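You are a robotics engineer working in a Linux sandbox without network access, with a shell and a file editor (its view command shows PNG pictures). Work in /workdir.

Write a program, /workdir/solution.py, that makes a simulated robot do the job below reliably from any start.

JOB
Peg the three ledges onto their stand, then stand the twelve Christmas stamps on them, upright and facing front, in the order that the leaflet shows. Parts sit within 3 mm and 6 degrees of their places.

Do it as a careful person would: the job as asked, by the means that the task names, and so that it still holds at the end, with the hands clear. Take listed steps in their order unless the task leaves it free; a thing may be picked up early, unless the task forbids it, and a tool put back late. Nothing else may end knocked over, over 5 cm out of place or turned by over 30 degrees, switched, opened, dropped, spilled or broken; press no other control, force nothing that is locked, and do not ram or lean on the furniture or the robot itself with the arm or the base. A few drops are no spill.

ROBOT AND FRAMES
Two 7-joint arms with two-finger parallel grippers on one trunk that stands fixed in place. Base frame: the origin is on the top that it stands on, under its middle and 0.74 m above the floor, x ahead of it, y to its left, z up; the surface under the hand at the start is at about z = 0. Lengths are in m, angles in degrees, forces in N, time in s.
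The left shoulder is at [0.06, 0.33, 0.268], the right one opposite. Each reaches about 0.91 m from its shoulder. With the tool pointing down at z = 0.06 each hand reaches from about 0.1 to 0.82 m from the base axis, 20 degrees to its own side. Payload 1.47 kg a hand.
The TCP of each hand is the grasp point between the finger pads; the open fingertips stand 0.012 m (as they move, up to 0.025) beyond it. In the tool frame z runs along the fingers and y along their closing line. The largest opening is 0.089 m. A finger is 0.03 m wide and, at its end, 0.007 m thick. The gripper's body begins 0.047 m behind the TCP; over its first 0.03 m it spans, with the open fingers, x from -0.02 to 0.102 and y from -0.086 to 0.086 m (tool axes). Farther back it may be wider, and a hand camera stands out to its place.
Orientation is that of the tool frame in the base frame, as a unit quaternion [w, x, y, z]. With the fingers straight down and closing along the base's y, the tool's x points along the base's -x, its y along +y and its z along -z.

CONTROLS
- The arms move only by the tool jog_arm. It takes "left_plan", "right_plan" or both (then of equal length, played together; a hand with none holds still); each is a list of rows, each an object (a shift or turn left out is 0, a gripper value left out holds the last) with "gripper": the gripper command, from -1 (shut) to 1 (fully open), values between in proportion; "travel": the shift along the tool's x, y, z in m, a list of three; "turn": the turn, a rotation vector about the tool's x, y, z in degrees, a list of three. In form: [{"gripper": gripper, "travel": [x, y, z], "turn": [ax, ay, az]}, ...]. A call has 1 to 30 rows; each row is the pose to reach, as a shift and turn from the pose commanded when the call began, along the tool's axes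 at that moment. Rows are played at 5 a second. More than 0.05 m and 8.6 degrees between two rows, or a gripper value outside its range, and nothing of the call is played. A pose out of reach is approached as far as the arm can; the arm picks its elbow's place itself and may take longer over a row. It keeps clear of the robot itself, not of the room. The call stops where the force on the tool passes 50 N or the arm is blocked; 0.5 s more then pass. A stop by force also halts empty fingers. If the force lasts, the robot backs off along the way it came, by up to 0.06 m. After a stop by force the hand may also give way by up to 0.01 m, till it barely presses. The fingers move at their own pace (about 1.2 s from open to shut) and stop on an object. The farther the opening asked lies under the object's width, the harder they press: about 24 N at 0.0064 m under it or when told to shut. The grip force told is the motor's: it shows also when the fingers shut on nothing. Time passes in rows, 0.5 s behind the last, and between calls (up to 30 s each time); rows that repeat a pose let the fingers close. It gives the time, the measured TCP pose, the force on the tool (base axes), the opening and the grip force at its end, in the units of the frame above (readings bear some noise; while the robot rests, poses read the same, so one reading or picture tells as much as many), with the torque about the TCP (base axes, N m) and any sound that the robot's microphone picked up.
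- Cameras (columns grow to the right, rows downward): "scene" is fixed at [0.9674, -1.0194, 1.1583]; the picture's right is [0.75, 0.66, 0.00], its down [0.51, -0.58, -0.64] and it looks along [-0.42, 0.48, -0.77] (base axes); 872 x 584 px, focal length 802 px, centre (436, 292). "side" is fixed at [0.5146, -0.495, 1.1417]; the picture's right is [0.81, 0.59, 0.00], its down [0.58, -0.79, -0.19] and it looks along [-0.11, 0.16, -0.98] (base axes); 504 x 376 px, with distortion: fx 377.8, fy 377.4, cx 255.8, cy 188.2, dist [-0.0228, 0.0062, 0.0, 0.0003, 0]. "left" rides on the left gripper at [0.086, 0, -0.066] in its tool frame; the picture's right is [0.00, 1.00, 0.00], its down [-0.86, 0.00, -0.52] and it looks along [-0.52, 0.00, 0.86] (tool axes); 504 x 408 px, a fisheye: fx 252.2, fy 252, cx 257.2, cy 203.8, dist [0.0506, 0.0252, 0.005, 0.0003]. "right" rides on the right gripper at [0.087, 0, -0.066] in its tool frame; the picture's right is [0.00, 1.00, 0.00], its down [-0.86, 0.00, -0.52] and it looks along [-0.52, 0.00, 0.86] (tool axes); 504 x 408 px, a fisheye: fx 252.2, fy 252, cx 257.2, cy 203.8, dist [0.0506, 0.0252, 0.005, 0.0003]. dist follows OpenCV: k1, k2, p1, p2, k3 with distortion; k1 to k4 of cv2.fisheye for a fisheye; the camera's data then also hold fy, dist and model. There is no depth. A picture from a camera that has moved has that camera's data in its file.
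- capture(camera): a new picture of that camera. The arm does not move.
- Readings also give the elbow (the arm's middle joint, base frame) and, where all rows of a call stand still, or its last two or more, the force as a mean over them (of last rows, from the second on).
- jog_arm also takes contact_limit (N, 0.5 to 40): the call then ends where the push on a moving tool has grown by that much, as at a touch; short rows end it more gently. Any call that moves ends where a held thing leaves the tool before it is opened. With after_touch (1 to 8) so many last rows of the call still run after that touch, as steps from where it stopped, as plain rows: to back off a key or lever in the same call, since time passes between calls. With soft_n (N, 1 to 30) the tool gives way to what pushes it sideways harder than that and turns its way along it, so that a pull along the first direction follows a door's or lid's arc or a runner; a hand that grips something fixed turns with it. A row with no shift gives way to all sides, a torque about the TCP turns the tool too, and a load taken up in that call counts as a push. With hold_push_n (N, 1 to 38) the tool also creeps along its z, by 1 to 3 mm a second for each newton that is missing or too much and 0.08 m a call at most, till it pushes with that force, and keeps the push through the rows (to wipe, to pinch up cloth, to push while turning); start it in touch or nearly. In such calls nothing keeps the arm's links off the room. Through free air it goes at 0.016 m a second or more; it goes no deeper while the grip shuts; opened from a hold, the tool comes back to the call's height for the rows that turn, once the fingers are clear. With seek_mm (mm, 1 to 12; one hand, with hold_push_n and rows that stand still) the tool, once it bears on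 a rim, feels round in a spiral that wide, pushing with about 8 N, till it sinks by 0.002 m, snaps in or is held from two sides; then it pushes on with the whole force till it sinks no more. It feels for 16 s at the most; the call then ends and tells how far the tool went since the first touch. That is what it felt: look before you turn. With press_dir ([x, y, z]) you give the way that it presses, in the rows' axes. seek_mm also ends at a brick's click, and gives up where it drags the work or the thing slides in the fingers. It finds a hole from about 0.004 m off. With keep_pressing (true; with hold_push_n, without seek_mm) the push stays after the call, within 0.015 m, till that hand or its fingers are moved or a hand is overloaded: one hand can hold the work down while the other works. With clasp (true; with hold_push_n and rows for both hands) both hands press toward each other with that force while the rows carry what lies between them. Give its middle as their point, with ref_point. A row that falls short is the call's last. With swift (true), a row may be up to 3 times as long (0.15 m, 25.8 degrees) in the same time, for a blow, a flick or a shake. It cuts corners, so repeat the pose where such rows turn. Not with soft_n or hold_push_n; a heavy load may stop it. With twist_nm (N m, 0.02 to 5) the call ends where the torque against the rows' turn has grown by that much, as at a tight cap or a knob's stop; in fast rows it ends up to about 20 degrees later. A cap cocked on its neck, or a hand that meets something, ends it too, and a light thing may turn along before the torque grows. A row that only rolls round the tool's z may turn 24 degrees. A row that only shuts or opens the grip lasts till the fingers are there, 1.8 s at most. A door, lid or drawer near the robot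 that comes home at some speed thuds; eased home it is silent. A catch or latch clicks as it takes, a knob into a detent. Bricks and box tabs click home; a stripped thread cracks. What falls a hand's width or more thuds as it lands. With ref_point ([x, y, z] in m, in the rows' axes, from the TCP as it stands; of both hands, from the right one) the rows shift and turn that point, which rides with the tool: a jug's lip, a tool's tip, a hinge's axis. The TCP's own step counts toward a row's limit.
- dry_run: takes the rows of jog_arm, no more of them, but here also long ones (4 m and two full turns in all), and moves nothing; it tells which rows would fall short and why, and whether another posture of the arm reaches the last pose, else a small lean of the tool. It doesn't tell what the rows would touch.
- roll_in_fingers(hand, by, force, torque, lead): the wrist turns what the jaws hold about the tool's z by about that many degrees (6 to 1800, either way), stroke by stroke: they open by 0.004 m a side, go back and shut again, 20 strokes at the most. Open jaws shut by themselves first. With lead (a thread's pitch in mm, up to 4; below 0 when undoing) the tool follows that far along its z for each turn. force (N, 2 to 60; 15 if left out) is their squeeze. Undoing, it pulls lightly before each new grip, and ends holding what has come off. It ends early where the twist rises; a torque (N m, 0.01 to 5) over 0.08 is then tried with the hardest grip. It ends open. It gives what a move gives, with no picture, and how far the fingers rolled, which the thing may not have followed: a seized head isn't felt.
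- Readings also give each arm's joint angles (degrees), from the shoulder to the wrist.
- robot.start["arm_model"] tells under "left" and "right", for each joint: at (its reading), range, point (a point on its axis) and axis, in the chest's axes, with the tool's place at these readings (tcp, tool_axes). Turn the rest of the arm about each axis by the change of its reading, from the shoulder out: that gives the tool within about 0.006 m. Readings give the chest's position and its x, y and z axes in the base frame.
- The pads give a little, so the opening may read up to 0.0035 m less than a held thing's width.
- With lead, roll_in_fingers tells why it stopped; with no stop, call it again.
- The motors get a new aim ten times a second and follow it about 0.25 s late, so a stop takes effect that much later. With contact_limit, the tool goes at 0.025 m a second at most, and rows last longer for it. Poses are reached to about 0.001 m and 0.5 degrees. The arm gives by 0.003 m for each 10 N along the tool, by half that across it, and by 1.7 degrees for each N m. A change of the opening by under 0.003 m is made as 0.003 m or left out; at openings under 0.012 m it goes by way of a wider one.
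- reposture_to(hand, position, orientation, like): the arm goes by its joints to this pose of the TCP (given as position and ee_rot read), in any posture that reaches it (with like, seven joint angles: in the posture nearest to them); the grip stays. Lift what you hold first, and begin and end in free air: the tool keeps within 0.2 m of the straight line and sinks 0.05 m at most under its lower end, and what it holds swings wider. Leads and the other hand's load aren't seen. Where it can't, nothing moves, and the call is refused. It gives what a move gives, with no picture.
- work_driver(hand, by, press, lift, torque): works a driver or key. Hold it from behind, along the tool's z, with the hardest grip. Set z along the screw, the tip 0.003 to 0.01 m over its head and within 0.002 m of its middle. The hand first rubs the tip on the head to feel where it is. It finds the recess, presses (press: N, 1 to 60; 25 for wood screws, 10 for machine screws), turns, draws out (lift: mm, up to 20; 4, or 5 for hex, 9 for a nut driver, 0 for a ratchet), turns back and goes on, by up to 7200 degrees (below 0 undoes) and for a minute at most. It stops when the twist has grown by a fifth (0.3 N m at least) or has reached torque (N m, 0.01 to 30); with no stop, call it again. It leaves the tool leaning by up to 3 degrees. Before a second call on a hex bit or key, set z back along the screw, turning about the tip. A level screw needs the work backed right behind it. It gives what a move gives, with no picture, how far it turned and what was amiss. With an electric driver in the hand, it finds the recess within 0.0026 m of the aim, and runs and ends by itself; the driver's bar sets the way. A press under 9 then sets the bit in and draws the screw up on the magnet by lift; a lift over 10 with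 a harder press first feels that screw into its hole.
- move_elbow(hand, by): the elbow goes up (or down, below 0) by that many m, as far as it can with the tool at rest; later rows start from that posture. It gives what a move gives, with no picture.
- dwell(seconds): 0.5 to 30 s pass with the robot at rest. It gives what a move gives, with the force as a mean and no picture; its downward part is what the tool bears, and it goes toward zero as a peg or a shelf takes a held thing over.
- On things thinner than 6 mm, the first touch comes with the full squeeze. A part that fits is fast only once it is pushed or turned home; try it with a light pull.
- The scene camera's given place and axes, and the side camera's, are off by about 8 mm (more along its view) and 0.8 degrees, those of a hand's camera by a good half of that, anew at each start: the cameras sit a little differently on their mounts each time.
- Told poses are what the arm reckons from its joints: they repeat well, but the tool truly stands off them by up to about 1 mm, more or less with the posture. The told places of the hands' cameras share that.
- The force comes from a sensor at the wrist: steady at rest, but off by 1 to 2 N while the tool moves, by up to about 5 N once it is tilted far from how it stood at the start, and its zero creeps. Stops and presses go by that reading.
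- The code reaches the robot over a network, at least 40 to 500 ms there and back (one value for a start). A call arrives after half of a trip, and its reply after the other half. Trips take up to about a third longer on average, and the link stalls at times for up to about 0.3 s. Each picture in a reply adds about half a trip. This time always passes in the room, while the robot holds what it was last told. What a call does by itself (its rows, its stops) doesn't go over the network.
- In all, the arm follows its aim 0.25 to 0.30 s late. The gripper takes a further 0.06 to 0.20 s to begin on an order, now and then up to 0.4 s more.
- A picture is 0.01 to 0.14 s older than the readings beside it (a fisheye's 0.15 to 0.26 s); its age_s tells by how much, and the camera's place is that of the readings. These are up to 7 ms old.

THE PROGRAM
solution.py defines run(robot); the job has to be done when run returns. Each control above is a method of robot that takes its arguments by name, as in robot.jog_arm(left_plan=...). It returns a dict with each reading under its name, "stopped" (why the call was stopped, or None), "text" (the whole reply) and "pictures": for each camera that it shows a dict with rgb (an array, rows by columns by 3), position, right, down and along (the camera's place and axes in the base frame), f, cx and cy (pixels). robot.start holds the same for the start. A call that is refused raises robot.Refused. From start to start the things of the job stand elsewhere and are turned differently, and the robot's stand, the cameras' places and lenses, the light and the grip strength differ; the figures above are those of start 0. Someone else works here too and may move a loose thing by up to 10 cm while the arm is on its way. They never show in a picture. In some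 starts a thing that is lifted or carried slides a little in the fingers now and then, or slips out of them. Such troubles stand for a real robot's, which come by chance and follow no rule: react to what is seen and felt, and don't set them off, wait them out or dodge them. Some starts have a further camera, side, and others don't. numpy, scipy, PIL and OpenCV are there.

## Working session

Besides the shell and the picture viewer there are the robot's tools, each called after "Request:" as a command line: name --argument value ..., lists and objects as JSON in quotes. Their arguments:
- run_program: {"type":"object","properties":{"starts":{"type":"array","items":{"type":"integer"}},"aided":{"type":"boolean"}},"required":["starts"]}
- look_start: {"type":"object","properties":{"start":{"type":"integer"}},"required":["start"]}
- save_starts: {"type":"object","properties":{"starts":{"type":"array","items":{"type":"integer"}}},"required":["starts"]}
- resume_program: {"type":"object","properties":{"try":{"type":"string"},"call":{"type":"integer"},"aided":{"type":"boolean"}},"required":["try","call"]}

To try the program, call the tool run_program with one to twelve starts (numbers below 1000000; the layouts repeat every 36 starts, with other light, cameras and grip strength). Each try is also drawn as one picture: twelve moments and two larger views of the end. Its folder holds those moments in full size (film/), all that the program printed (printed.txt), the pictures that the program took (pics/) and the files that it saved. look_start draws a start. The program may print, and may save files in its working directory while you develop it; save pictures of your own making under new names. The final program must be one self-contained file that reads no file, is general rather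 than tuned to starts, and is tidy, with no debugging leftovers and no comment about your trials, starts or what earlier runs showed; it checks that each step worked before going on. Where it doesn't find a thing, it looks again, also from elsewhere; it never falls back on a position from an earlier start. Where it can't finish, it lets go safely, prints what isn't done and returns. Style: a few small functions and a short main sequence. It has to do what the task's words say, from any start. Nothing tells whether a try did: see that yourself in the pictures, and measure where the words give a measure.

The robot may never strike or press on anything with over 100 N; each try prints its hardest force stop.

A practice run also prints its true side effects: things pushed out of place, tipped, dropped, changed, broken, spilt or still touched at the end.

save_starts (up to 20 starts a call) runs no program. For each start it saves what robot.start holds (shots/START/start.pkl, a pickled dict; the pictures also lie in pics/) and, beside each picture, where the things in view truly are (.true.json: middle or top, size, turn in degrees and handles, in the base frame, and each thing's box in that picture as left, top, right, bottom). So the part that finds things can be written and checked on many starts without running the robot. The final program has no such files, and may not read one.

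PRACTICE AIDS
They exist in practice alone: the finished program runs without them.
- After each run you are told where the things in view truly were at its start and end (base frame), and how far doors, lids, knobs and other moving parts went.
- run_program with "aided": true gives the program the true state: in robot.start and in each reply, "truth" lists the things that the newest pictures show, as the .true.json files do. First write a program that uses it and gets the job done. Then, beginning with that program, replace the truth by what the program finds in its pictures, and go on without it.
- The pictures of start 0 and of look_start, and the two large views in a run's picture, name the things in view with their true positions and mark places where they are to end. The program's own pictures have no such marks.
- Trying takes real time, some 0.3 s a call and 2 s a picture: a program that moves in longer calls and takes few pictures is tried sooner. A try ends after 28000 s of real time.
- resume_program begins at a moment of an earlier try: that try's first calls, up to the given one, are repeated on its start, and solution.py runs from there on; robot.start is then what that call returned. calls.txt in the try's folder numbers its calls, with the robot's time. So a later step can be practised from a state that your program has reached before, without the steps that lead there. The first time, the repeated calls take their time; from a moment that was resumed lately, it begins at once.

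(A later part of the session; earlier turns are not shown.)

```bash
cd /workdir && cat dev/debug.py dev/env2.py dev/data.py; ls runs
```

```text
# ================================================================ development log
import json as _json, sys as _sys, time as _time
np.set_printoptions(precision=2, suppress=True, linewidth=220)
_LOG, _T = [], {}
_print0, _F = print, open('dbg.txt', 'w')
def print(*a):
    _print0(*a, file=_F, flush=True)
    if not str(a[0]).startswith('  '): _print0('[pic %d]' % len(_LOG), *a)
_NAMES = [n + ' stamp' for n in ['snowman', 'candy cane', 'cottage', 'lantern', 'cocoa', 'wool hat', 'pudding', 'skate', 'sled', 'robin', 'drum', 'bow']]
def _chain(n=2):
    f, out = _sys._getframe(n), []
    while f and f.f_code.co_name not in ('run', '_run0'):
        if not f.f_code.co_name.startswith(('_', '<')) and f.f_code.co_name not in ('first', 'persist'): out.append(f.f_code.co_name)
        f = f.f_back
    return '/'.join(out[::-1])
def _pe(a, b): w = inv(a) @ b; return np.r_[w[:3, 3] * 1000, turn_of(w)]
class _Proxy:
    def __init__(s, robot): s._r = robot; s.start = robot.start; s.Refused = robot.Refused; s.n = 0; s.last = robot.start; s.bench = None
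    def __getattr__(s, name):
        def call(**k):
            s.n += 1
            r = getattr(s._r, name)(**k)
            if name == 'capture':
                b = s.bench
                _LOG.append(dict(tag='%03d' % len(_LOG), who=_chain(), call=s.n, truth=r.get('truth'), pose=b.arm.pose.tolist(), aim=b.arm.aim.tolist(), opening=b.arm.opening, cam=k['camera'], mount=b.mount.tolist(), stand=b.stand.tolist()))
                _json.dump(_LOG, open('log.json', 'w'))
                print('  [pic %03d call %d] %s' % (len(_LOG) - 1, s.n, _LOG[-1]['who']))
                new = {}
                for t in r.get('truth') or []: new.setdefault(t['name'], []).append(t)
                for nme, ts in new.items():
                    if len(ts) == 1 and nme != 'stamp ledge' and nme in _T and (np.linalg.norm(np.subtract(ts[0]['centre'], _T[nme][0]['centre'])) > 0.0015 or abs(ts[0]['tilt'] - _T[nme][0]['tilt']) > 2) and np.linalg.norm(np.subtract(ts[0]['centre'], b.arm.pose[:3, 3])) > 0.035:
                        print('    TRUTH', nme, _T[nme][0]['centre'], '->', ts[0]['centre'], ts[0]['yaw'], ts[0]['tilt'])
                _T.update(new)
            elif 'right_position' in r:
                s.last = r
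                extra = [l[:150] for l in r['text'].split('\n') if not l.startswith(('left', 'right', 'chest', 't:')) and 'as much as was asked' not in l]
                print('  (%d t=%.0f %s %s) %s F%s o=%.4f q%s %s %s' % (s.n, r['t'], name[:4], _chain(), np.array(r['right_position']) * 1000, r['right_wrist_force'], r['right_opening'], np.round(r['right_joint angles']).astype(int), 'TOUCH' if r['stopped'] and "row's line" in r['stopped'] else '', extra or ''))
            return r
        return call
_init0 = Bench.__init__
def _init(self, robot): _init0(self, robot); robot.bench = self; _T['bench'] = self
Bench.__init__ = _init
_seek0 = Stamp.seek
def _seek(self, view, guess, reach, turns, free):
    p = _seek0(self, view, guess, reach, turns, free); t = _T.get(_NAMES[self.row * 4 + self.column]); e = ''
    if p is not None and t:
        t = t[0]; e = _pe(shift(t['centre']) @ turn(Z, t['yaw'] - 90) @ turn(Y, 90 - t['tilt']) @ shift(0, 0, 0.012), p)
    if reach < 0.05 or p is not None: print('    seek', self, 'like %.2f' % _T.get('like', 0), None if p is None else _pe(guess, p), 'err', e)
    return p
Stamp.seek = _seek
_align0 = Stamp.align
def _align(self, *a): r = _align0(self, *a); _T['like'] = r[1]; return r
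Stamp.align = _align
_search0 = search
def search(c, pose, reach, cell, turns):
    r = _search0(c, pose, reach, cell, turns); w = _sys._getframe(1).f_code.co_name
    if w not in ('seek',): print('    search', w, _pe(pose, r[0])[[0, 1, 5]], 'score %.2f' % r[1])
    return r
_fs0 = find_stand
def find_stand(*a):
    p = _fs0(*a); t = _T.get('ledge stand')
    if p is not None and t: print('    STAND err', _pe(shift(*t[0]['centre'][:2], 0) @ turn(Z, t[0]['yaw'] - 90), p)[[0, 1, 5]])
    return p
_st0 = shows_tip
def shows_tip(view, peg):
    red = view.colours(grid(peg, (0.024, 0.024), 0.001))[0][..., 0]; off = np.hypot(*np.mgrid[-12:13, -12:13])
    print('    tip', np.percentile(red[(off > 9) & (off < 12)], 90), np.median(red[off < 3])); return _st0(view, peg)
_run0 = run
def run(robot):
    t0 = _time.process_time(); _run0(_Proxy(robot)); print('END cpu', _time.process_time() - t0)
import sys,time,pickle,os,json,glob
sys.path[:0]=['/workdir/dev']
for _f in ('p1','p2','p3'):
    if os.path.exists(f'/workdir/src/{_f}.py'): exec(compile(open(f'/workdir/src/{_f}.py').read(),_f,'exec'))
from data import load_run,mont
np.set_printoptions(precision=2,suppress=True,linewidth=200)
def getrun(d):
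    D=load_run('/workdir/runs/'+d); M=np.load(f'/workdir/tmp/mount_{d}.npy')
    for e in D.values():
        if e['cam']=='right': e['view']=View(e['pic'],M)
    st=[t for t in D['over']['truth'] if t['name']=='ledge stand'][0]
    return D,shift(*st['centre'][:2],0)@turn(Z,st['yaw']-90)
NAMES=[n+' stamp' for n in ['snowman','candy cane','cottage','lantern','cocoa','wool hat','pudding','skate','sled','robin','drum','bow']]
SZ=np.array([(54,44),(52,40),(50,47),(53,42),(45,43),(46,41),(44,46),(47,45),(38,47),(42,44),(40,42),(41,46)])
def trueface(e,i):
    t=[t for t in e['truth'] if t['name']==NAMES[i]]
    if not t: return None
    t=t[0]; return shift(t['centre'])@turn(Z,t['yaw']-90)@turn(Y,90-t['tilt'])@shift(0,0,0.012)
def perr(a,b): w=inv(a)@b; return np.r_[w[:3,3]*1000,turn_of(w)]
def draw(view,boxes,top=True):
    im=view.rgb.astype(np.uint8).copy()
    for P,s in boxes:
        c=np.array([(-1,-1,1),(-1,1,1),(1,1,1),(1,-1,1),(-1,-1,1)])*np.divide(s,2)
        pts=np.vstack([np.linspace(a,b,12) for a,b in zip(c,c[1:])])
        for u in view.pixels(apply(P,pts)): cv2.circle(im,(int(round(u[0])),int(round(u[1]))),1,(255,0,0),-1)
    return im
def run2(d):
    d=glob.glob('/workdir/runs/'+d+'*')[0]; D=load_run(d); M=np.array(list(D.values())[-1]['mount'])
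    for e in D.values():
        e['view']=View(e['pic'],M); e['stand']=np.array(e['stand']); e['M']=M
        st=[t for t in e['truth'] or [] if t['name']=='ledge stand']
        if st: e['S']=shift(*st[0]['centre'][:2],0)@turn(Z,st[0]['yaw']-90)
    return list(D.values())
import json,glob,cv2,numpy as np
def load_run(d):
    """tag -> log entry with the picture dict under 'pic'"""
    log=json.load(open(d+'/log.json')); files=[f for f in sorted(glob.glob(d+'/pics/*.json')) if '/000_' not in f and 'true' not in f]
    assert len(files)==len(log),(len(files),len(log)); out={}
    for e,f in zip(log,files):
        pic=json.load(open(f)); pic['rgb']=cv2.imread(f[:-4]+'png')[:,:,::-1].copy(); e['pic']=pic; e['file']=f[:-4]+'png'
        for k in ('pose','aim'): e[k]=np.array(e[k])
        t=e['tag']
        while t in out: t+='+'
        out[t]=e
    return out
def mont(ims,cols,out='/workdir/tmp/a.png',scale=1,names=None):
    ims=[np.ascontiguousarray(np.clip(i,0,255).astype(np.uint8)[:,:,::-1] if i.ndim==3 else np.dstack([np.clip(i,0,255).astype(np.uint8)]*3)) for i in ims]
    if scale!=1: ims=[cv2.resize(m,None,fx=scale,fy=scale,interpolation=cv2.INTER_CUBIC if scale>1 else cv2.INTER_AREA) for m in ims]
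    for i,n in zip(ims,names or []): cv2.putText(i,str(n),(3,13),0,.45,(0,0,255),1)
    h=max(i.shape[0] for i in ims); w=max(i.shape[1] for i in ims)
    ims=[np.pad(i,((0,h-i.shape[0]+2),(0,w-i.shape[1]+2),(0,0))) for i in ims]
    while len(ims)%cols: ims.append(np.zeros_like(ims[0]))
    cv2.imwrite(out,np.vstack([np.hstack(ims[i:i+cols]) for i in range(0,len(ims),cols)]))
if __name__=='__main__':
    import sys
    D=load_run(sys.argv[1]); n=sys.argv[4:]
    if not n: print(list(D))
    else: mont([D[k]['pic']['rgb'] for k in n],int(sys.argv[2]),scale=float(sys.argv[3]),names=n)
003_start27
004_start0
005_start2
006_start2
007_start2
008_start2
009_start15
009_start21
009_start34
010_start34
011_start34
012_start34
013_start34
014_start34
015_start34
```

```bash
cd /workdir && cat runs/015_start34/printed.txt | head -30; sed -n 1,200p runs/015_start34/dbg.txt | cut -c1-230
```

```text
[pic 21] peg_ledge 1: the ledge did not go over its pegs
[pic 42] stand_stamp stamp 2 of row 1: it has moved
[pic 49] stand_stamp stamp 2 of row 1: it did not go down into its ledge
[pic 124] END cpu 59.88092887
  (1 t=3 jog_ go) [ 416.6 -505.   314. ] F[0.0, 0.0, -0.1] o=0.0889 q[-66 -20  34 119  11  78 144]  
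  (2 t=7 repo survey/glance_at_stand/look/travel/swing) [ 410.3 -274.4  239.6] F[0.0, -0.2, -0.2] o=0.0889 q[ -5   1  12 113   3  94   6]  
  (3 t=8 jog_ survey/glance_at_stand/look/go) [ 410.4 -274.8  239.7] F[0.0, -0.3, -0.2] o=0.0889 q[ -5   1  12 113   3  94   6]  
  [pic 000 call 4] survey/glance_at_stand/look
    search find_stand [-6.08  4.39  1.  ] score 0.08
    search find_stand [1.48 0.93 1.  ] score 0.16
    search find_stand [-46.5  58.5   0. ] score 0.76
    search find_stand [-0.9 -0.6 -0.3] score 0.81
    STAND err [ 6.6  0.9 -0.3]
  (5 t=12 repo survey/look/travel/swing) [ 303.1 -127.9  179.8] F[0.1, 0.2, 0.0] o=0.0889 q[ 28 -37   0 163  31  47 -82]  
  (6 t=13 jog_ survey/look/go) [ 303.3 -128.   179.9] F[0.1, 0.2, -0.1] o=0.0889 q[ 28 -37   0 162  31  47 -82]  
  [pic 001 call 7] survey/look
  (8 t=17 repo survey/look/travel/swing) [463.6  61.7 159.6] F[-0.2, -0.4, -0.4] o=0.0889 q[38 23  1 98 16 62 71]  
  (9 t=18 jog_ survey/look/go) [463.7  61.4 160. ] F[-0.1, -0.1, 0.0] o=0.0889 q[38 23  1 98 16 62 71]  
  [pic 002 call 10] survey/look
  (11 t=20 repo survey/look/travel/swing) [383.8  62.8 159.9] F[0.1, 0.1, -0.1] o=0.0889 q[ 52   6   3 124 -19  42  68]  
  (12 t=21 jog_ survey/look/go) [384.1  62.8 159.7] F[0.0, 0.1, -0.1] o=0.0889 q[ 52   7   3 124 -19  42  68]  
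  [pic 003 call 13] survey/look
  (14 t=24 repo survey/look/travel/swing) [ 291.3 -297.5  180.1] F[0.1, -0.3, 0.1] o=0.0889 q[ 33 -34  -1 157 -26  76 133]  
  (15 t=25 jog_ survey/look/go) [ 291.6 -297.1  180.1] F[0.2, -0.4, 0.0] o=0.0889 q[ 33 -34  -1 157 -26  76 133]  
  [pic 004 call 16] survey/look
  (17 t=28 repo survey/look/travel/swing) [ 400.8 -478.2  159.2] F[-0.2, 0.0, 0.0] o=0.0889 q[-20 -21   0 153 -16  37  53]  
  (18 t=29 jog_ survey/look/go) [ 400.8 -478.   159.4] F[0.0, -0.1, 0.0] o=0.0889 q[-20 -21   0 153 -16  37  53]  
  [pic 005 call 19] survey/look
  (20 t=33 repo survey/look/travel/swing) [ 420.8 -478.2  159.9] F[0.0, -0.2, 0.0] o=0.0889 q[-24 -12  -3 142  12  48 -84]  
  (21 t=34 jog_ survey/look/go) [ 420.8 -478.1  159.8] F[0.1, -0.1, 0.0] o=0.0889 q[-24 -12  -3 142  12  48 -84]  
  [pic 006 call 22] survey/look
  (23 t=36 repo survey/look/travel/swing) [ 380.8 -497.4  159.5] F[0.0, 0.0, 0.1] o=0.0889 q[-29 -24  -1 157  12  35 -39]  
  (24 t=37 jog_ survey/look/go) [ 381.2 -498.1  160. ] F[0.0, -0.2, 0.2] o=0.0889 q[-29 -24  -1 156  12  35 -39]  
  [pic 007 call 25] survey/look
  (26 t=40 repo survey/read_order/look/travel/swing) [ 140.6 -546.2  270.3] F[-0.1, -0.3, -0.1] o=0.0889 q[-30 -32   0 146 -35 100 -45]  
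  (27 t=41 jog_ survey/read_order/look/go) [ 140.8 -546.3  270.1] F[0.0, -0.2, 0.0] o=0.0889 q[-30 -32   0 146 -35 100 -45]  
  [pic 008 call 28] survey/read_order/look
    search find_tray [-6.  6. -0.] score 1.22
    seek stamp 1 of row 1 like 0.98 [ 1.9  42.68  0.    0.    0.   -5.54] err [1.32 0.11 0.   0.   0.   0.16]
    seek stamp 2 of row 1 like 0.98 [  2.14 -43.14   0.     0.     0.     5.65] err [ 1.12  0.04  0.    0.    0.   -0.65]
    seek stamp 4 of row 1 like 0.99 [-84.75 -43.72   0.     0.     0.     0.46] err [1.22 0.02 0.   0.   0.   0.16]
    seek stamp 2 of row 2 like 0.98 [-85.48  42.45   0.     0.     0.     2.37] err [0.95 0.17 0.   0.   0.   0.07]
    seek stamp 4 of row 2 like 0.98 [ 89.2  -42.68   0.     0.     0.     4.92] err [ 1.18  0.06  0.    0.    0.   -0.38]
    seek stamp 2 of row 3 like 0.99 [89.01 43.34  0.    0.    0.    1.15] err [ 1.44  0.16  0.    0.    0.   -0.15]
    search find_tray [-1.5 -4.5 -0. ] score 1.22
    seek stamp 3 of row 1 like 0.98 [-85.53 -43.76   0.     0.     0.     1.74] err [ 0.72 -0.55  0.    0.    0.   -0.56]
    seek stamp 1 of row 2 like 0.99 [  1.23 -43.35   0.     0.     0.     1.4 ] err [ 0.5  -0.58  0.    0.    0.    0.1 ]
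    seek stamp 3 of row 2 like 0.99 [87.75 43.4   0.    0.    0.    6.24] err [ 1.44 -0.42  0.    0.    0.   -0.06]
    seek stamp 1 of row 3 like 0.96 [-86.16  42.18   0.     0.     0.    -5.09] err [ 1.61 -0.44  0.    0.    0.   -0.39]
    seek stamp 3 of row 3 like 0.99 [ 1.17 42.92  0.    0.    0.    1.2 ] err [ 1.89 -0.33  0.    0.    0.   -0.1 ]
    seek stamp 4 of row 3 like 0.98 [ 88.47 -42.72   0.     0.     0.     6.34] err [ 0.7  -0.47  0.    0.    0.    0.04]
  (29 t=54 repo survey/measure_stand/look/travel/swing) [ 303.3 -127.4  180.1] F[0.0, -0.1, 0.3] o=0.0889 q[ 28 -37   0 162  30  47 -82]  
  (30 t=56 jog_ survey/measure_stand/look/go) [ 303.1 -127.6  179.9] F[0.0, -0.1, 0.2] o=0.0889 q[ 28 -37   0 162  30  47 -82]  
  [pic 009 call 31] survey/measure_stand/look
  (32 t=61 repo survey/measure_stand/look/travel/swing) [ 291.8 -297.   180.4] F[-0.3, -0.5, 0.2] o=0.0889 q[ 30 -34   3 157 -25  75 132]  
  (33 t=62 jog_ survey/measure_stand/look/go) [ 291.8 -296.9  180.3] F[-0.3, -0.5, 0.2] o=0.0889 q[ 30 -34   3 157 -25  75 132]  
  [pic 010 call 34] survey/measure_stand/look
    search find_stand [-6.  0. -0.] score 0.71
    search find_stand [ 0.3 -0.3  0.3] score 0.78
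    STAND err [ 0.9   0.64 -0.  ]
  (35 t=66 repo peg_ledge/pick_ledge/choose_ledge/look/travel/swing) [ 442.7 -218.7  200.3] F[0.0, 0.0, 0.4] o=0.0889 q[ 17 -12  -1 134   0  58  17]  
  (36 t=67 jog_ peg_ledge/pick_ledge/choose_ledge/look/go) [ 442.4 -218.7  200.2] F[0.1, 0.0, 0.4] o=0.0889 q[ 17 -12  -1 134   0  58  17]  
  [pic 011 call 37] peg_ledge/pick_ledge/choose_ledge/look
    search find_ledges [-0.9 -0.9 -0. ] score 0.70
    search find_ledges [-1.2 -0.9  0. ] score 0.73
    search find_ledges [-0.9 -0.9  0. ] score 0.68
  (38 t=71 repo peg_ledge/pick_ledge/travel/swing) [ 366.4 -207.5  136.2] F[0.2, -0.5, 0.4] o=0.0889 q[ 29   2  12 135 -30  75 148]  
  (39 t=73 jog_ peg_ledge/pick_ledge/go) [ 366.6 -207.6   61.7] F[0.2, -0.6, 0.4] o=0.0499 q[ 28  12  12 136 -35  66 155]  
  [pic 012 call 40] peg_ledge/pick_ledge/look
    search shows [-1.2  0.   0. ] score 0.80
  (41 t=76 jog_ peg_ledge/pick_ledge/take/feel/go) [ 366.4 -207.4   36.1] F[0.0, -0.5, 0.6] o=0.0499 q[ 29  16  11 136 -37  63 158]  
  (42 t=78 jog_ peg_ledge/pick_ledge/take/grip/go) [ 366.3 -207.3   36.1] F[-0.5, 0.0, 1.7] o=0.0359 q[ 29  16  11 136 -37  63 158]  
  [pic 013 call 43] peg_ledge/pick_ledge/look
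    search shows [-0.8  0.4  0. ] score 0.76
  (44 t=80 jog_ peg_ledge/carry/go) [ 366.1 -207.9   56.4] F[0.1, -0.8, -0.6] o=0.0359 q[ 29  13  11 136 -35  65 156]  
  (45 t=81 jog_ peg_ledge/carry/go) [ 365.8 -207.7   86.4] F[-0.1, -0.6, -0.6] o=0.0359 q[ 29   8  12 136 -33  69 152]  
  (46 t=82 jog_ peg_ledge/carry/go) [ 328.3 -211.8   86.2] F[0.2, -0.6, -0.7] o=0.0359 q[ 30   3  14 142 -31  68 154]  
  [pic 014 call 47] peg_ledge/look
    search shows [ 0.4  0.4 -0. ] score 0.77
    search shows [-1.2 -3.2  0. ] score 0.86
  (48 t=84 jog_ peg_ledge/carry/go) [ 292.  -212.2   79.5] F[0.2, -0.5, -0.5] o=0.0359 q[ 32   0  16 148 -28  67 157]  
  (49 t=87 jog_ peg_ledge/feel/go) [ 291.9 -212.    56.1] F[-0.2, -0.3, 0.4] o=0.0359 q[ 32   4  16 148 -30  64 160] TOUCH 
  (50 t=88 jog_ peg_ledge/let_go/grip/go) [ 291.9 -212.    56. ] F[0.0, -0.5, 0.3] o=0.0464 q[ 32   4  16 148 -30  64 160]  
  (51 t=90 jog_ peg_ledge/let_go/go) [ 291.7 -212.   106.2] F[0.3, -0.4, 0.1] o=0.0464 q[ 32  -5  16 147 -26  71 154]  
  (52 t=92 jog_ peg_ledge/go) [ 337.3 -212.7  105.9] F[0.1, -0.4, 0.3] o=0.0464 q[ 29   1  14 141 -30  71 152]  
  (53 t=95 repo ledge_is_on/measure_stand/look/travel/swing) [ 442.7 -218.6  220. ] F[0.0, -0.2, 0.1] o=0.0464 q[ 18 -13  -1 132   0  61  17]  
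  (54 t=98 repo ledge_is_on/measure_stand/look/travel/swing) [ 296.7 -127.5  180.1] F[0.1, -0.1, 0.1] o=0.0464 q[ 29 -39   0 164  30  47 -81]  
  (55 t=100 jog_ ledge_is_on/measure_stand/look/go) [ 296.9 -127.5  180. ] F[0.1, 0.0, 0.1] o=0.0889 q[ 29 -39   0 164  30  47 -81]  
  [pic 015 call 56] ledge_is_on/measure_stand/look
  (57 t=105 repo ledge_is_on/measure_stand/look/travel/swing) [ 286.7 -297.5  180. ] F[-0.1, -0.3, 0.1] o=0.0889 q[ 30 -35   3 158 -24  76 132]  
  (58 t=107 jog_ ledge_is_on/measure_stand/look/go) [ 286.7 -297.5  179.9] F[0.0, -0.3, 0.2] o=0.0889 q[ 30 -35   3 158 -24  76 132]  
  [pic 016 call 59] ledge_is_on/measure_stand/look
    search find_stand [0. 0. 0.] score 0.77
    search find_stand [0.6 0.  0. ] score 0.80
    STAND err [ 1.5   0.64 -0.  ]
    tip 76.955956 145.85938
    tip 91.43945 180.8457
  (60 t=110 repo peg_ledge/pick_ledge/choose_ledge/look/travel/swing) [ 442.7 -218.1  199.8] F[-0.2, -0.2, 0.1] o=0.0889 q[ 18 -12  -1 134   0  58  17]  
  (61 t=111 jog_ peg_ledge/pick_ledge/choose_ledge/look/go) [ 442.6 -218.1  199.8] F[-0.2, -0.1, 0.1] o=0.0889 q[ 18 -12  -1 134   0  58  17]  
  [pic 017 call 62] peg_ledge/pick_ledge/choose_ledge/look
    search find_ledges [-0.9 -0.9  0. ] score 0.71
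    search find_ledges [-1.2 -0.9 -0.1] score 0.71
  (63 t=115 repo peg_ledge/pick_ledge/travel/swing) [ 431.6 -210.9  136.6] F[-0.2, -0.8, 0.4] o=0.0889 q[ 35   9   0 125 -33  74 143]  
  (64 t=117 jog_ peg_ledge/pick_ledge/go) [ 431.3 -211.7   61.7] F[0.0, -0.6, 0.4] o=0.0499 q[ 35  18   0 127 -36  65 148]  
  [pic 018 call 65] peg_ledge/pick_ledge/look
    search shows [0. 0. 0.] score 0.80
  (66 t=120 jog_ peg_ledge/pick_ledge/take/feel/go) [ 431.6 -211.4   36.7] F[0.1, -0.5, 0.3] o=0.0499 q[ 35  22  -1 126 -37  62 150]  
  (67 t=122 jog_ peg_ledge/pick_ledge/take/grip/go) [ 431.4 -211.6   36.5] F[0.0, -0.4, 0.4] o=0.0359 q[ 35  22  -1 126 -37  62 150]  
  [pic 019 call 68] peg_ledge/pick_ledge/look
    search shows [ 0.  -0.4  0. ] score 0.79
  (69 t=123 jog_ peg_ledge/carry/go) [ 431.6 -211.6   56.3] F[0.0, -0.6, -0.6] o=0.0359 q[ 35  19  -1 127 -36  64 149]  
  (70 t=125 jog_ peg_ledge/carry/go) [ 431.5 -211.5  131.5] F[0.2, -0.6, -0.5] o=0.0359 q[ 35  10   0 125 -33  74 143]  
  (71 t=128 jog_ peg_ledge/carry/go) [ 274.4 -212.4  131.3] F[0.2, -0.5, -0.5] o=0.0359 q[ 42 -10   8 148 -24  76 153]  
  [pic 020 call 72] peg_ledge/look
    search shows [-0.4  0.  -0. ] score 0.77
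    search shows [-1.6 -2.   0. ] score 0.82
  (73 t=129 jog_ peg_ledge/carry/go) [ 238.3 -212.1  124.8] F[0.2, -0.6, -0.4] o=0.0359 q[ 45 -14  11 152 -20  76 156]  
  (74 t=131 jog_ peg_ledge/feel/go) [ 238.  -212.3  114.2] F[-0.9, -0.5, -0.8] o=0.0359 q[ 44 -12  11 153 -20  74 156] TOUCH 
  (75 t=132 jog_ peg_ledge/feel/go) [ 237.9 -212.   108.7] F[-0.6, -0.3, -0.7] o=0.0359 q[ 44 -11  12 153 -20  73 157] TOUCH 
peg_ledge 1: the ledge did not go over its pegs
  (76 t=133 jog_ back_off/go) [ 238.1 -212.   125.8] F[0.1, -0.6, -0.6] o=0.0359 q[ 44 -14  12 152 -20  76 156]  
  (77 t=134 jog_ back_off/go) [ 274.7 -212.2  132.2] F[0.1, -0.6, -0.6] o=0.0359 q[ 41 -10  10 148 -23  76 153]  
  (78 t=136 jog_ back_off/go) [ 432.2 -211.5  132.2] F[0.0, -0.7, -0.5] o=0.0359 q[ 33  10   3 125 -34  74 143]  
  (79 t=138 jog_ back_off/go) [ 431.1 -211.2   57.3] F[0.1, -0.5, -0.4] o=0.0359 q[ 32  19   2 127 -36  65 149]  
  (80 t=140 jog_ back_off/feel/go) [ 431.4 -211.2   37.5] F[0.0, -0.7, -0.5] o=0.0359 q[ 33  22   2 126 -38  63 151]  
  (81 t=142 jog_ back_off/let_go/grip/go) [ 431.4 -211.2   37.5] F[-0.1, -0.6, 0.2] o=0.0464 q[ 33  22   2 126 -38  63 151]  
  (82 t=144 jog_ back_off/let_go/go) [ 431.3 -211.3   97.5] F[0.1, -0.5, -0.1] o=0.0464 q[ 33  14   2 126 -35  70 146]  
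  (83 t=149 repo ledge_is_on/measure_stand/look/travel/swing) [ 297.6 -127.2  180.1] F[0.1, 0.0, 0.0] o=0.0464 q[ 29 -38  -1 163  30  47 -80]  
  (84 t=152 jog_ ledge_is_on/measure_stand/look/go) [ 297.5 -127.   180. ] F[0.2, 0.2, 0.0] o=0.0885 q[ 29 -38   0 163  30  47 -80]  
  [pic 021 call 85] ledge_is_on/measure_stand/look
  (86 t=157 repo ledge_is_on/measure_stand/look/travel/swing) [ 287.7 -297.2  180.3] F[0.0, -0.3, 0.0] o=0.0885 q[ 30 -35   3 158 -24  76 132]  
  (87 t=158 jog_ ledge_is_on/measure_stand/look/go) [ 287.7 -297.2  180.3] F[0.1, -0.4, 0.1] o=0.0885 q[ 30 -35   2 158 -24  76 132]  
  [pic 022 call 88] ledge_is_on/measure_stand/look
    search find_stand [0. 0. 0.] score 0.72
    search find_stand [-0.3 -0.3 -0.1] score 0.75
    STAND err [ 1.2   0.34 -0.1 ]
    tip 162.31876 168.97266
  (89 t=162 repo peg_ledge/pick_ledge/choose_ledge/look/travel/swing) [ 442.6 -218.4  199.8] F[-0.3, -0.3, 0.1] o=0.0885 q[ 17 -12  -1 134   0  58  17]  
  (90 t=163 jog_ peg_ledge/pick_ledge/choose_ledge/look/go) [ 442.4 -218.3  199.8] F[-0.2, -0.3, 0.1] o=0.0885 q[ 17 -12  -1 134   0  58  17]  
  [pic 023 call 91] peg_ledge/pick_ledge/choose_ledge/look
    search find_ledges [-0.9 -0.9 -0. ] score 0.72
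    search find_ledges [-0.9 -0.9 -0. ] score 0.74
  (92 t=166 repo peg_ledge/pick_ledge/travel/swing) [ 432.2 -210.2  137. ] F[0.1, -0.7, 0.2] o=0.0885 q[ 35  10   1 125 -33  74 142]  
  (93 t=169 jog_ peg_ledge/pick_ledge/go) [ 432.1 -211.6   62.1] F[-0.1, -0.6, 0.5] o=0.0495 q[ 34  18   0 126 -36  65 148]  
  [pic 024 call 94] peg_ledge/pick_ledge/look
    search shows [-0.8  0.  -0. ] score 0.81
  (95 t=172 jog_ peg_ledge/pick_ledge/take/feel/go) [ 432.  -211.    36.1] F[0.0, -0.6, 0.4] o=0.0495 q[ 34  22   0 126 -37  62 150]  
  (96 t=174 jog_ peg_ledge/pick_ledge/take/grip/go) [ 431.9 -211.    36. ] F[-0.3, -0.5, 0.4] o=0.0359 q[ 34  22   0 126 -37  62 150]  
  [pic 025 call 97] peg_ledge/pick_ledge/look
    search shows [-0.8  0.4 -0. ] score 0.78
  (98 t=175 jog_ peg_ledge/carry/go) [ 432.7 -210.8   56.4] F[0.1, -0.7, -0.5] o=0.0359 q[ 34  19   0 126 -36  64 149]  
  (99 t=177 jog_ peg_ledge/carry/go) [ 432.2 -210.7  131.2] F[0.2, -0.9, -0.6] o=0.0359 q[ 35  10   1 125 -33  74 143]  
  (100 t=179 jog_ peg_ledge/carry/go) [ 274.6 -212.6  131.5] F[0.3, -0.6, -0.4] o=0.0359 q[ 42 -10   9 148 -23  76 153]  
  [pic 026 call 101] peg_ledge/look
    search shows [0.4 0.  0. ] score 0.76
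    search shows [-0.8 -1.6  0. ] score 0.81
  (102 t=181 jog_ peg_ledge/carry/go) [ 238.3 -212.7  124.2] F[0.2, -0.5, -0.4] o=0.0359 q[ 44 -14  12 152 -20  76 156]  
  (103 t=183 jog_ peg_ledge/feel/go) [ 238.  -212.2  114. ] F[-0.5, 0.0, -0.7] o=0.0359 q[ 44 -12  12 153 -20  74 156] TOUCH 
  (104 t=185 jog_ peg_ledge/feel/go) [ 237.8 -212.   101.2] F[0.1, -0.4, 0.8] o=0.0359 q[ 44 -10  12 153 -21  72 158] TOUCH 
  (105 t=186 jog_ peg_ledge/let_go/grip/go) [ 237.7 -212.   101.2] F[0.3, -0.7, 0.5] o=0.0464 q[ 44 -10  12 153 -21  72 158]  
  (106 t=188 jog_ peg_ledge/let_go/go) [ 237.9 -212.   151.2] F[0.1, -0.7, 0.3] o=0.0464 q[ 44 -18  12 151 -18  81 153]  
  (107 t=190 jog_ peg_ledge/go) [ 338.  -212.   151.2] F[0.1, -0.6, 0.4] o=0.0464 q[ 36  -5   7 139 -28  77 148]  
  (108 t=195 repo ledge_is_on/measure_stand/look/travel/swing) [ 297.3 -127.7  180.3] F[0.1, -0.1, 0.2] o=0.0464 q[ 29 -39  -1 163  30  47 -80]  
  (109 t=197 jog_ ledge_is_on/measure_stand/look/go) [ 297.3 -127.8  180.1] F[0.1, 0.0, 0.2] o=0.0889 q[ 29 -38  -1 163  30  47 -80]  
  [pic 027 call 110] ledge_is_on/measure_stand/look
  (111 t=203 repo ledge_is_on/measure_stand/look/travel/swing) [ 287.6 -298.   179.8] F[-0.1, -0.3, 0.3] o=0.0889 q[ 30 -35   3 158 -24  76 132]  
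  (112 t=204 jog_ ledge_is_on/measure_stand/look/go) [ 287.5 -298.   179.7] F[0.1, -0.3, 0.2] o=0.0889 q[ 30 -35   3 158 -24  76 132]  
  [pic 028 call 113] ledge_is_on/measure_stand/look
    search find_stand [0. 0. 0.] score 0.72
    search find_stand [-0.3  0.3  0.2] score 0.75
    STAND err [0.9  0.64 0.1 ]
    tip 78.30928 174.57617
    tip 78.92969 188.96094
  (114 t=207 repo peg_ledge/pick_ledge/choose_ledge/look/travel/swing) [ 442.8 -218.   199.8] F[0.1, -0.3, 0.1] o=0.0889 q[ 17 -12  -1 134   0  58  17]  
  (115 t=209 jog_ peg_ledge/pick_ledge/choose_ledge/look/go) [ 442.4 -218.   199.8] F[0.0, -0.2, 0.1] o=0.0889 q[ 17 -12  -1 134   0  58  17]  
  [pic 029 call 116] peg_ledge/pick_ledge/choose_ledge/look
    search find_ledges [-0.9 -1.2 -0. ] score 0.71
  (117 t=212 repo peg_ledge/pick_ledge/travel/swing) [ 497.9 -215.5  136.7] F[0.2, -0.7, 0.3] o=0.0889 q[ 33  18  -2 113 -34  75 137]  
  (118 t=214 jog_ peg_ledge/pick_ledge/go) [ 497.7 -215.5   61.5] F[0.3, -0.4, 0.2] o=0.0499 q[ 31  26  -1 115 -37  67 143]  
  [pic 030 call 119] peg_ledge/pick_ledge/look
    search shows [-0.4 -0.4 -0. ] score 0.79
  (120 t=217 jog_ peg_ledge/pick_ledge/take/feel/go) [ 498.1 -215.3   36.2] F[0.3, -0.6, 0.2] o=0.0499 q[ 31  30  -1 114 -38  64 145]  
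  (121 t=219 jog_ peg_ledge/pick_ledge/take/grip/go) [ 498.1 -215.1   36.3] F[-0.1, -0.6, 0.7] o=0.0359 q[ 31  30  -1 114 -38  64 145]  
  [pic 031 call 122] peg_ledge/pick_ledge/look
    search shows [ 0.4  0.4 -0. ] score 0.78
  (123 t=221 jog_ peg_ledge/carry/go) [ 497.7 -215.7   56.2] F[0.2, -0.6, -0.7] o=0.0359 q[ 31  27  -1 115 -37  66 143]  
  (124 t=222 jog_ peg_ledge/carry/go) [ 497.5 -215.8  176.4] F[0.4, -0.6, -0.9] o=0.0359 q[ 32  15  -1 111 -34  80 135]  
  (125 t=226 jog_ peg_ledge/carry/go) [ 220.4 -212.4  176.2] F[0.4, -0.7, -0.7] o=0.0359 q[ 45 -22  14 150 -16  86 152]  
  [pic 032 call 126] peg_ledge/look
    search shows [ 0. -0.  0.] score 0.77
    search shows [ 0.4  3.2 -0. ] score 0.79
  (127 t=228 jog_ peg_ledge/carry/go) [ 184.1 -212.3  169.6] F[0.5, -0.7, -0.7] o=0.0359 q[ 48 -26  18 153 -11  88 155]  
  (128 t=230 jog_ peg_ledge/feel/go) [ 184.  -211.9  146.2] F[0.0, -0.4, 0.9] o=0.0359 q[ 47 -23  18 155 -11  83 156] TOUCH 
  (129 t=232 jog_ peg_ledge/let_go/grip/go) [ 184.  -211.9  146.2] F[0.1, -0.6, 0.5] o=0.0464 q[ 47 -23  18 155 -11  83 156]  
  (130 t=234 jog_ peg_ledge/let_go/go) [ 183.7 -211.6  196.2] F[0.3, -0.6, 0.2] o=0.0464 q[ 47 -28  18 150 -10  92 153]  
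  (131 t=236 jog_ peg_ledge/go) [ 337.4 -212.4  196.1] F[0.4, -0.6, 0.4] o=0.0464 q[ 34  -9  10 135 -26  84 143]  
  (132 t=242 repo ledge_is_on/measure_stand/look/travel/swing) [ 296.9 -127.4  180. ] F[0.0, 0.1, 0.1] o=0.0464 q[ 29 -38  -1 163  30  47 -81]  
  (133 t=244 jog_ ledge_is_on/measure_stand/look/go) [ 296.8 -127.3  179.9] F[0.0, 0.2, 0.1] o=0.0889 q[ 29 -38  -1 163  30  47 -81]  
  [pic 033 call 134] ledge_is_on/measure_stand/look
  (135 t=249 repo ledge_is_on/measure_stand/look/travel/swing) [ 286.7 -297.5  180.1] F[0.2, -0.4, 0.1] o=0.0889 q[ 30 -36   3 158 -24  76 132]  
  (136 t=250 jog_ ledge_is_on/measure_stand/look/go) [ 286.6 -297.6  179.9] F[0.1, -0.5, 0.1] o=0.0889 q[ 30 -36   3 158 -24  76 132]  
  [pic 034 call 137] ledge_is_on/measure_stand/look
    search find_stand [ 0.  0. -0.] score 0.76
    search find_stand [ 0.6 -0.6 -0. ] score 0.78
```

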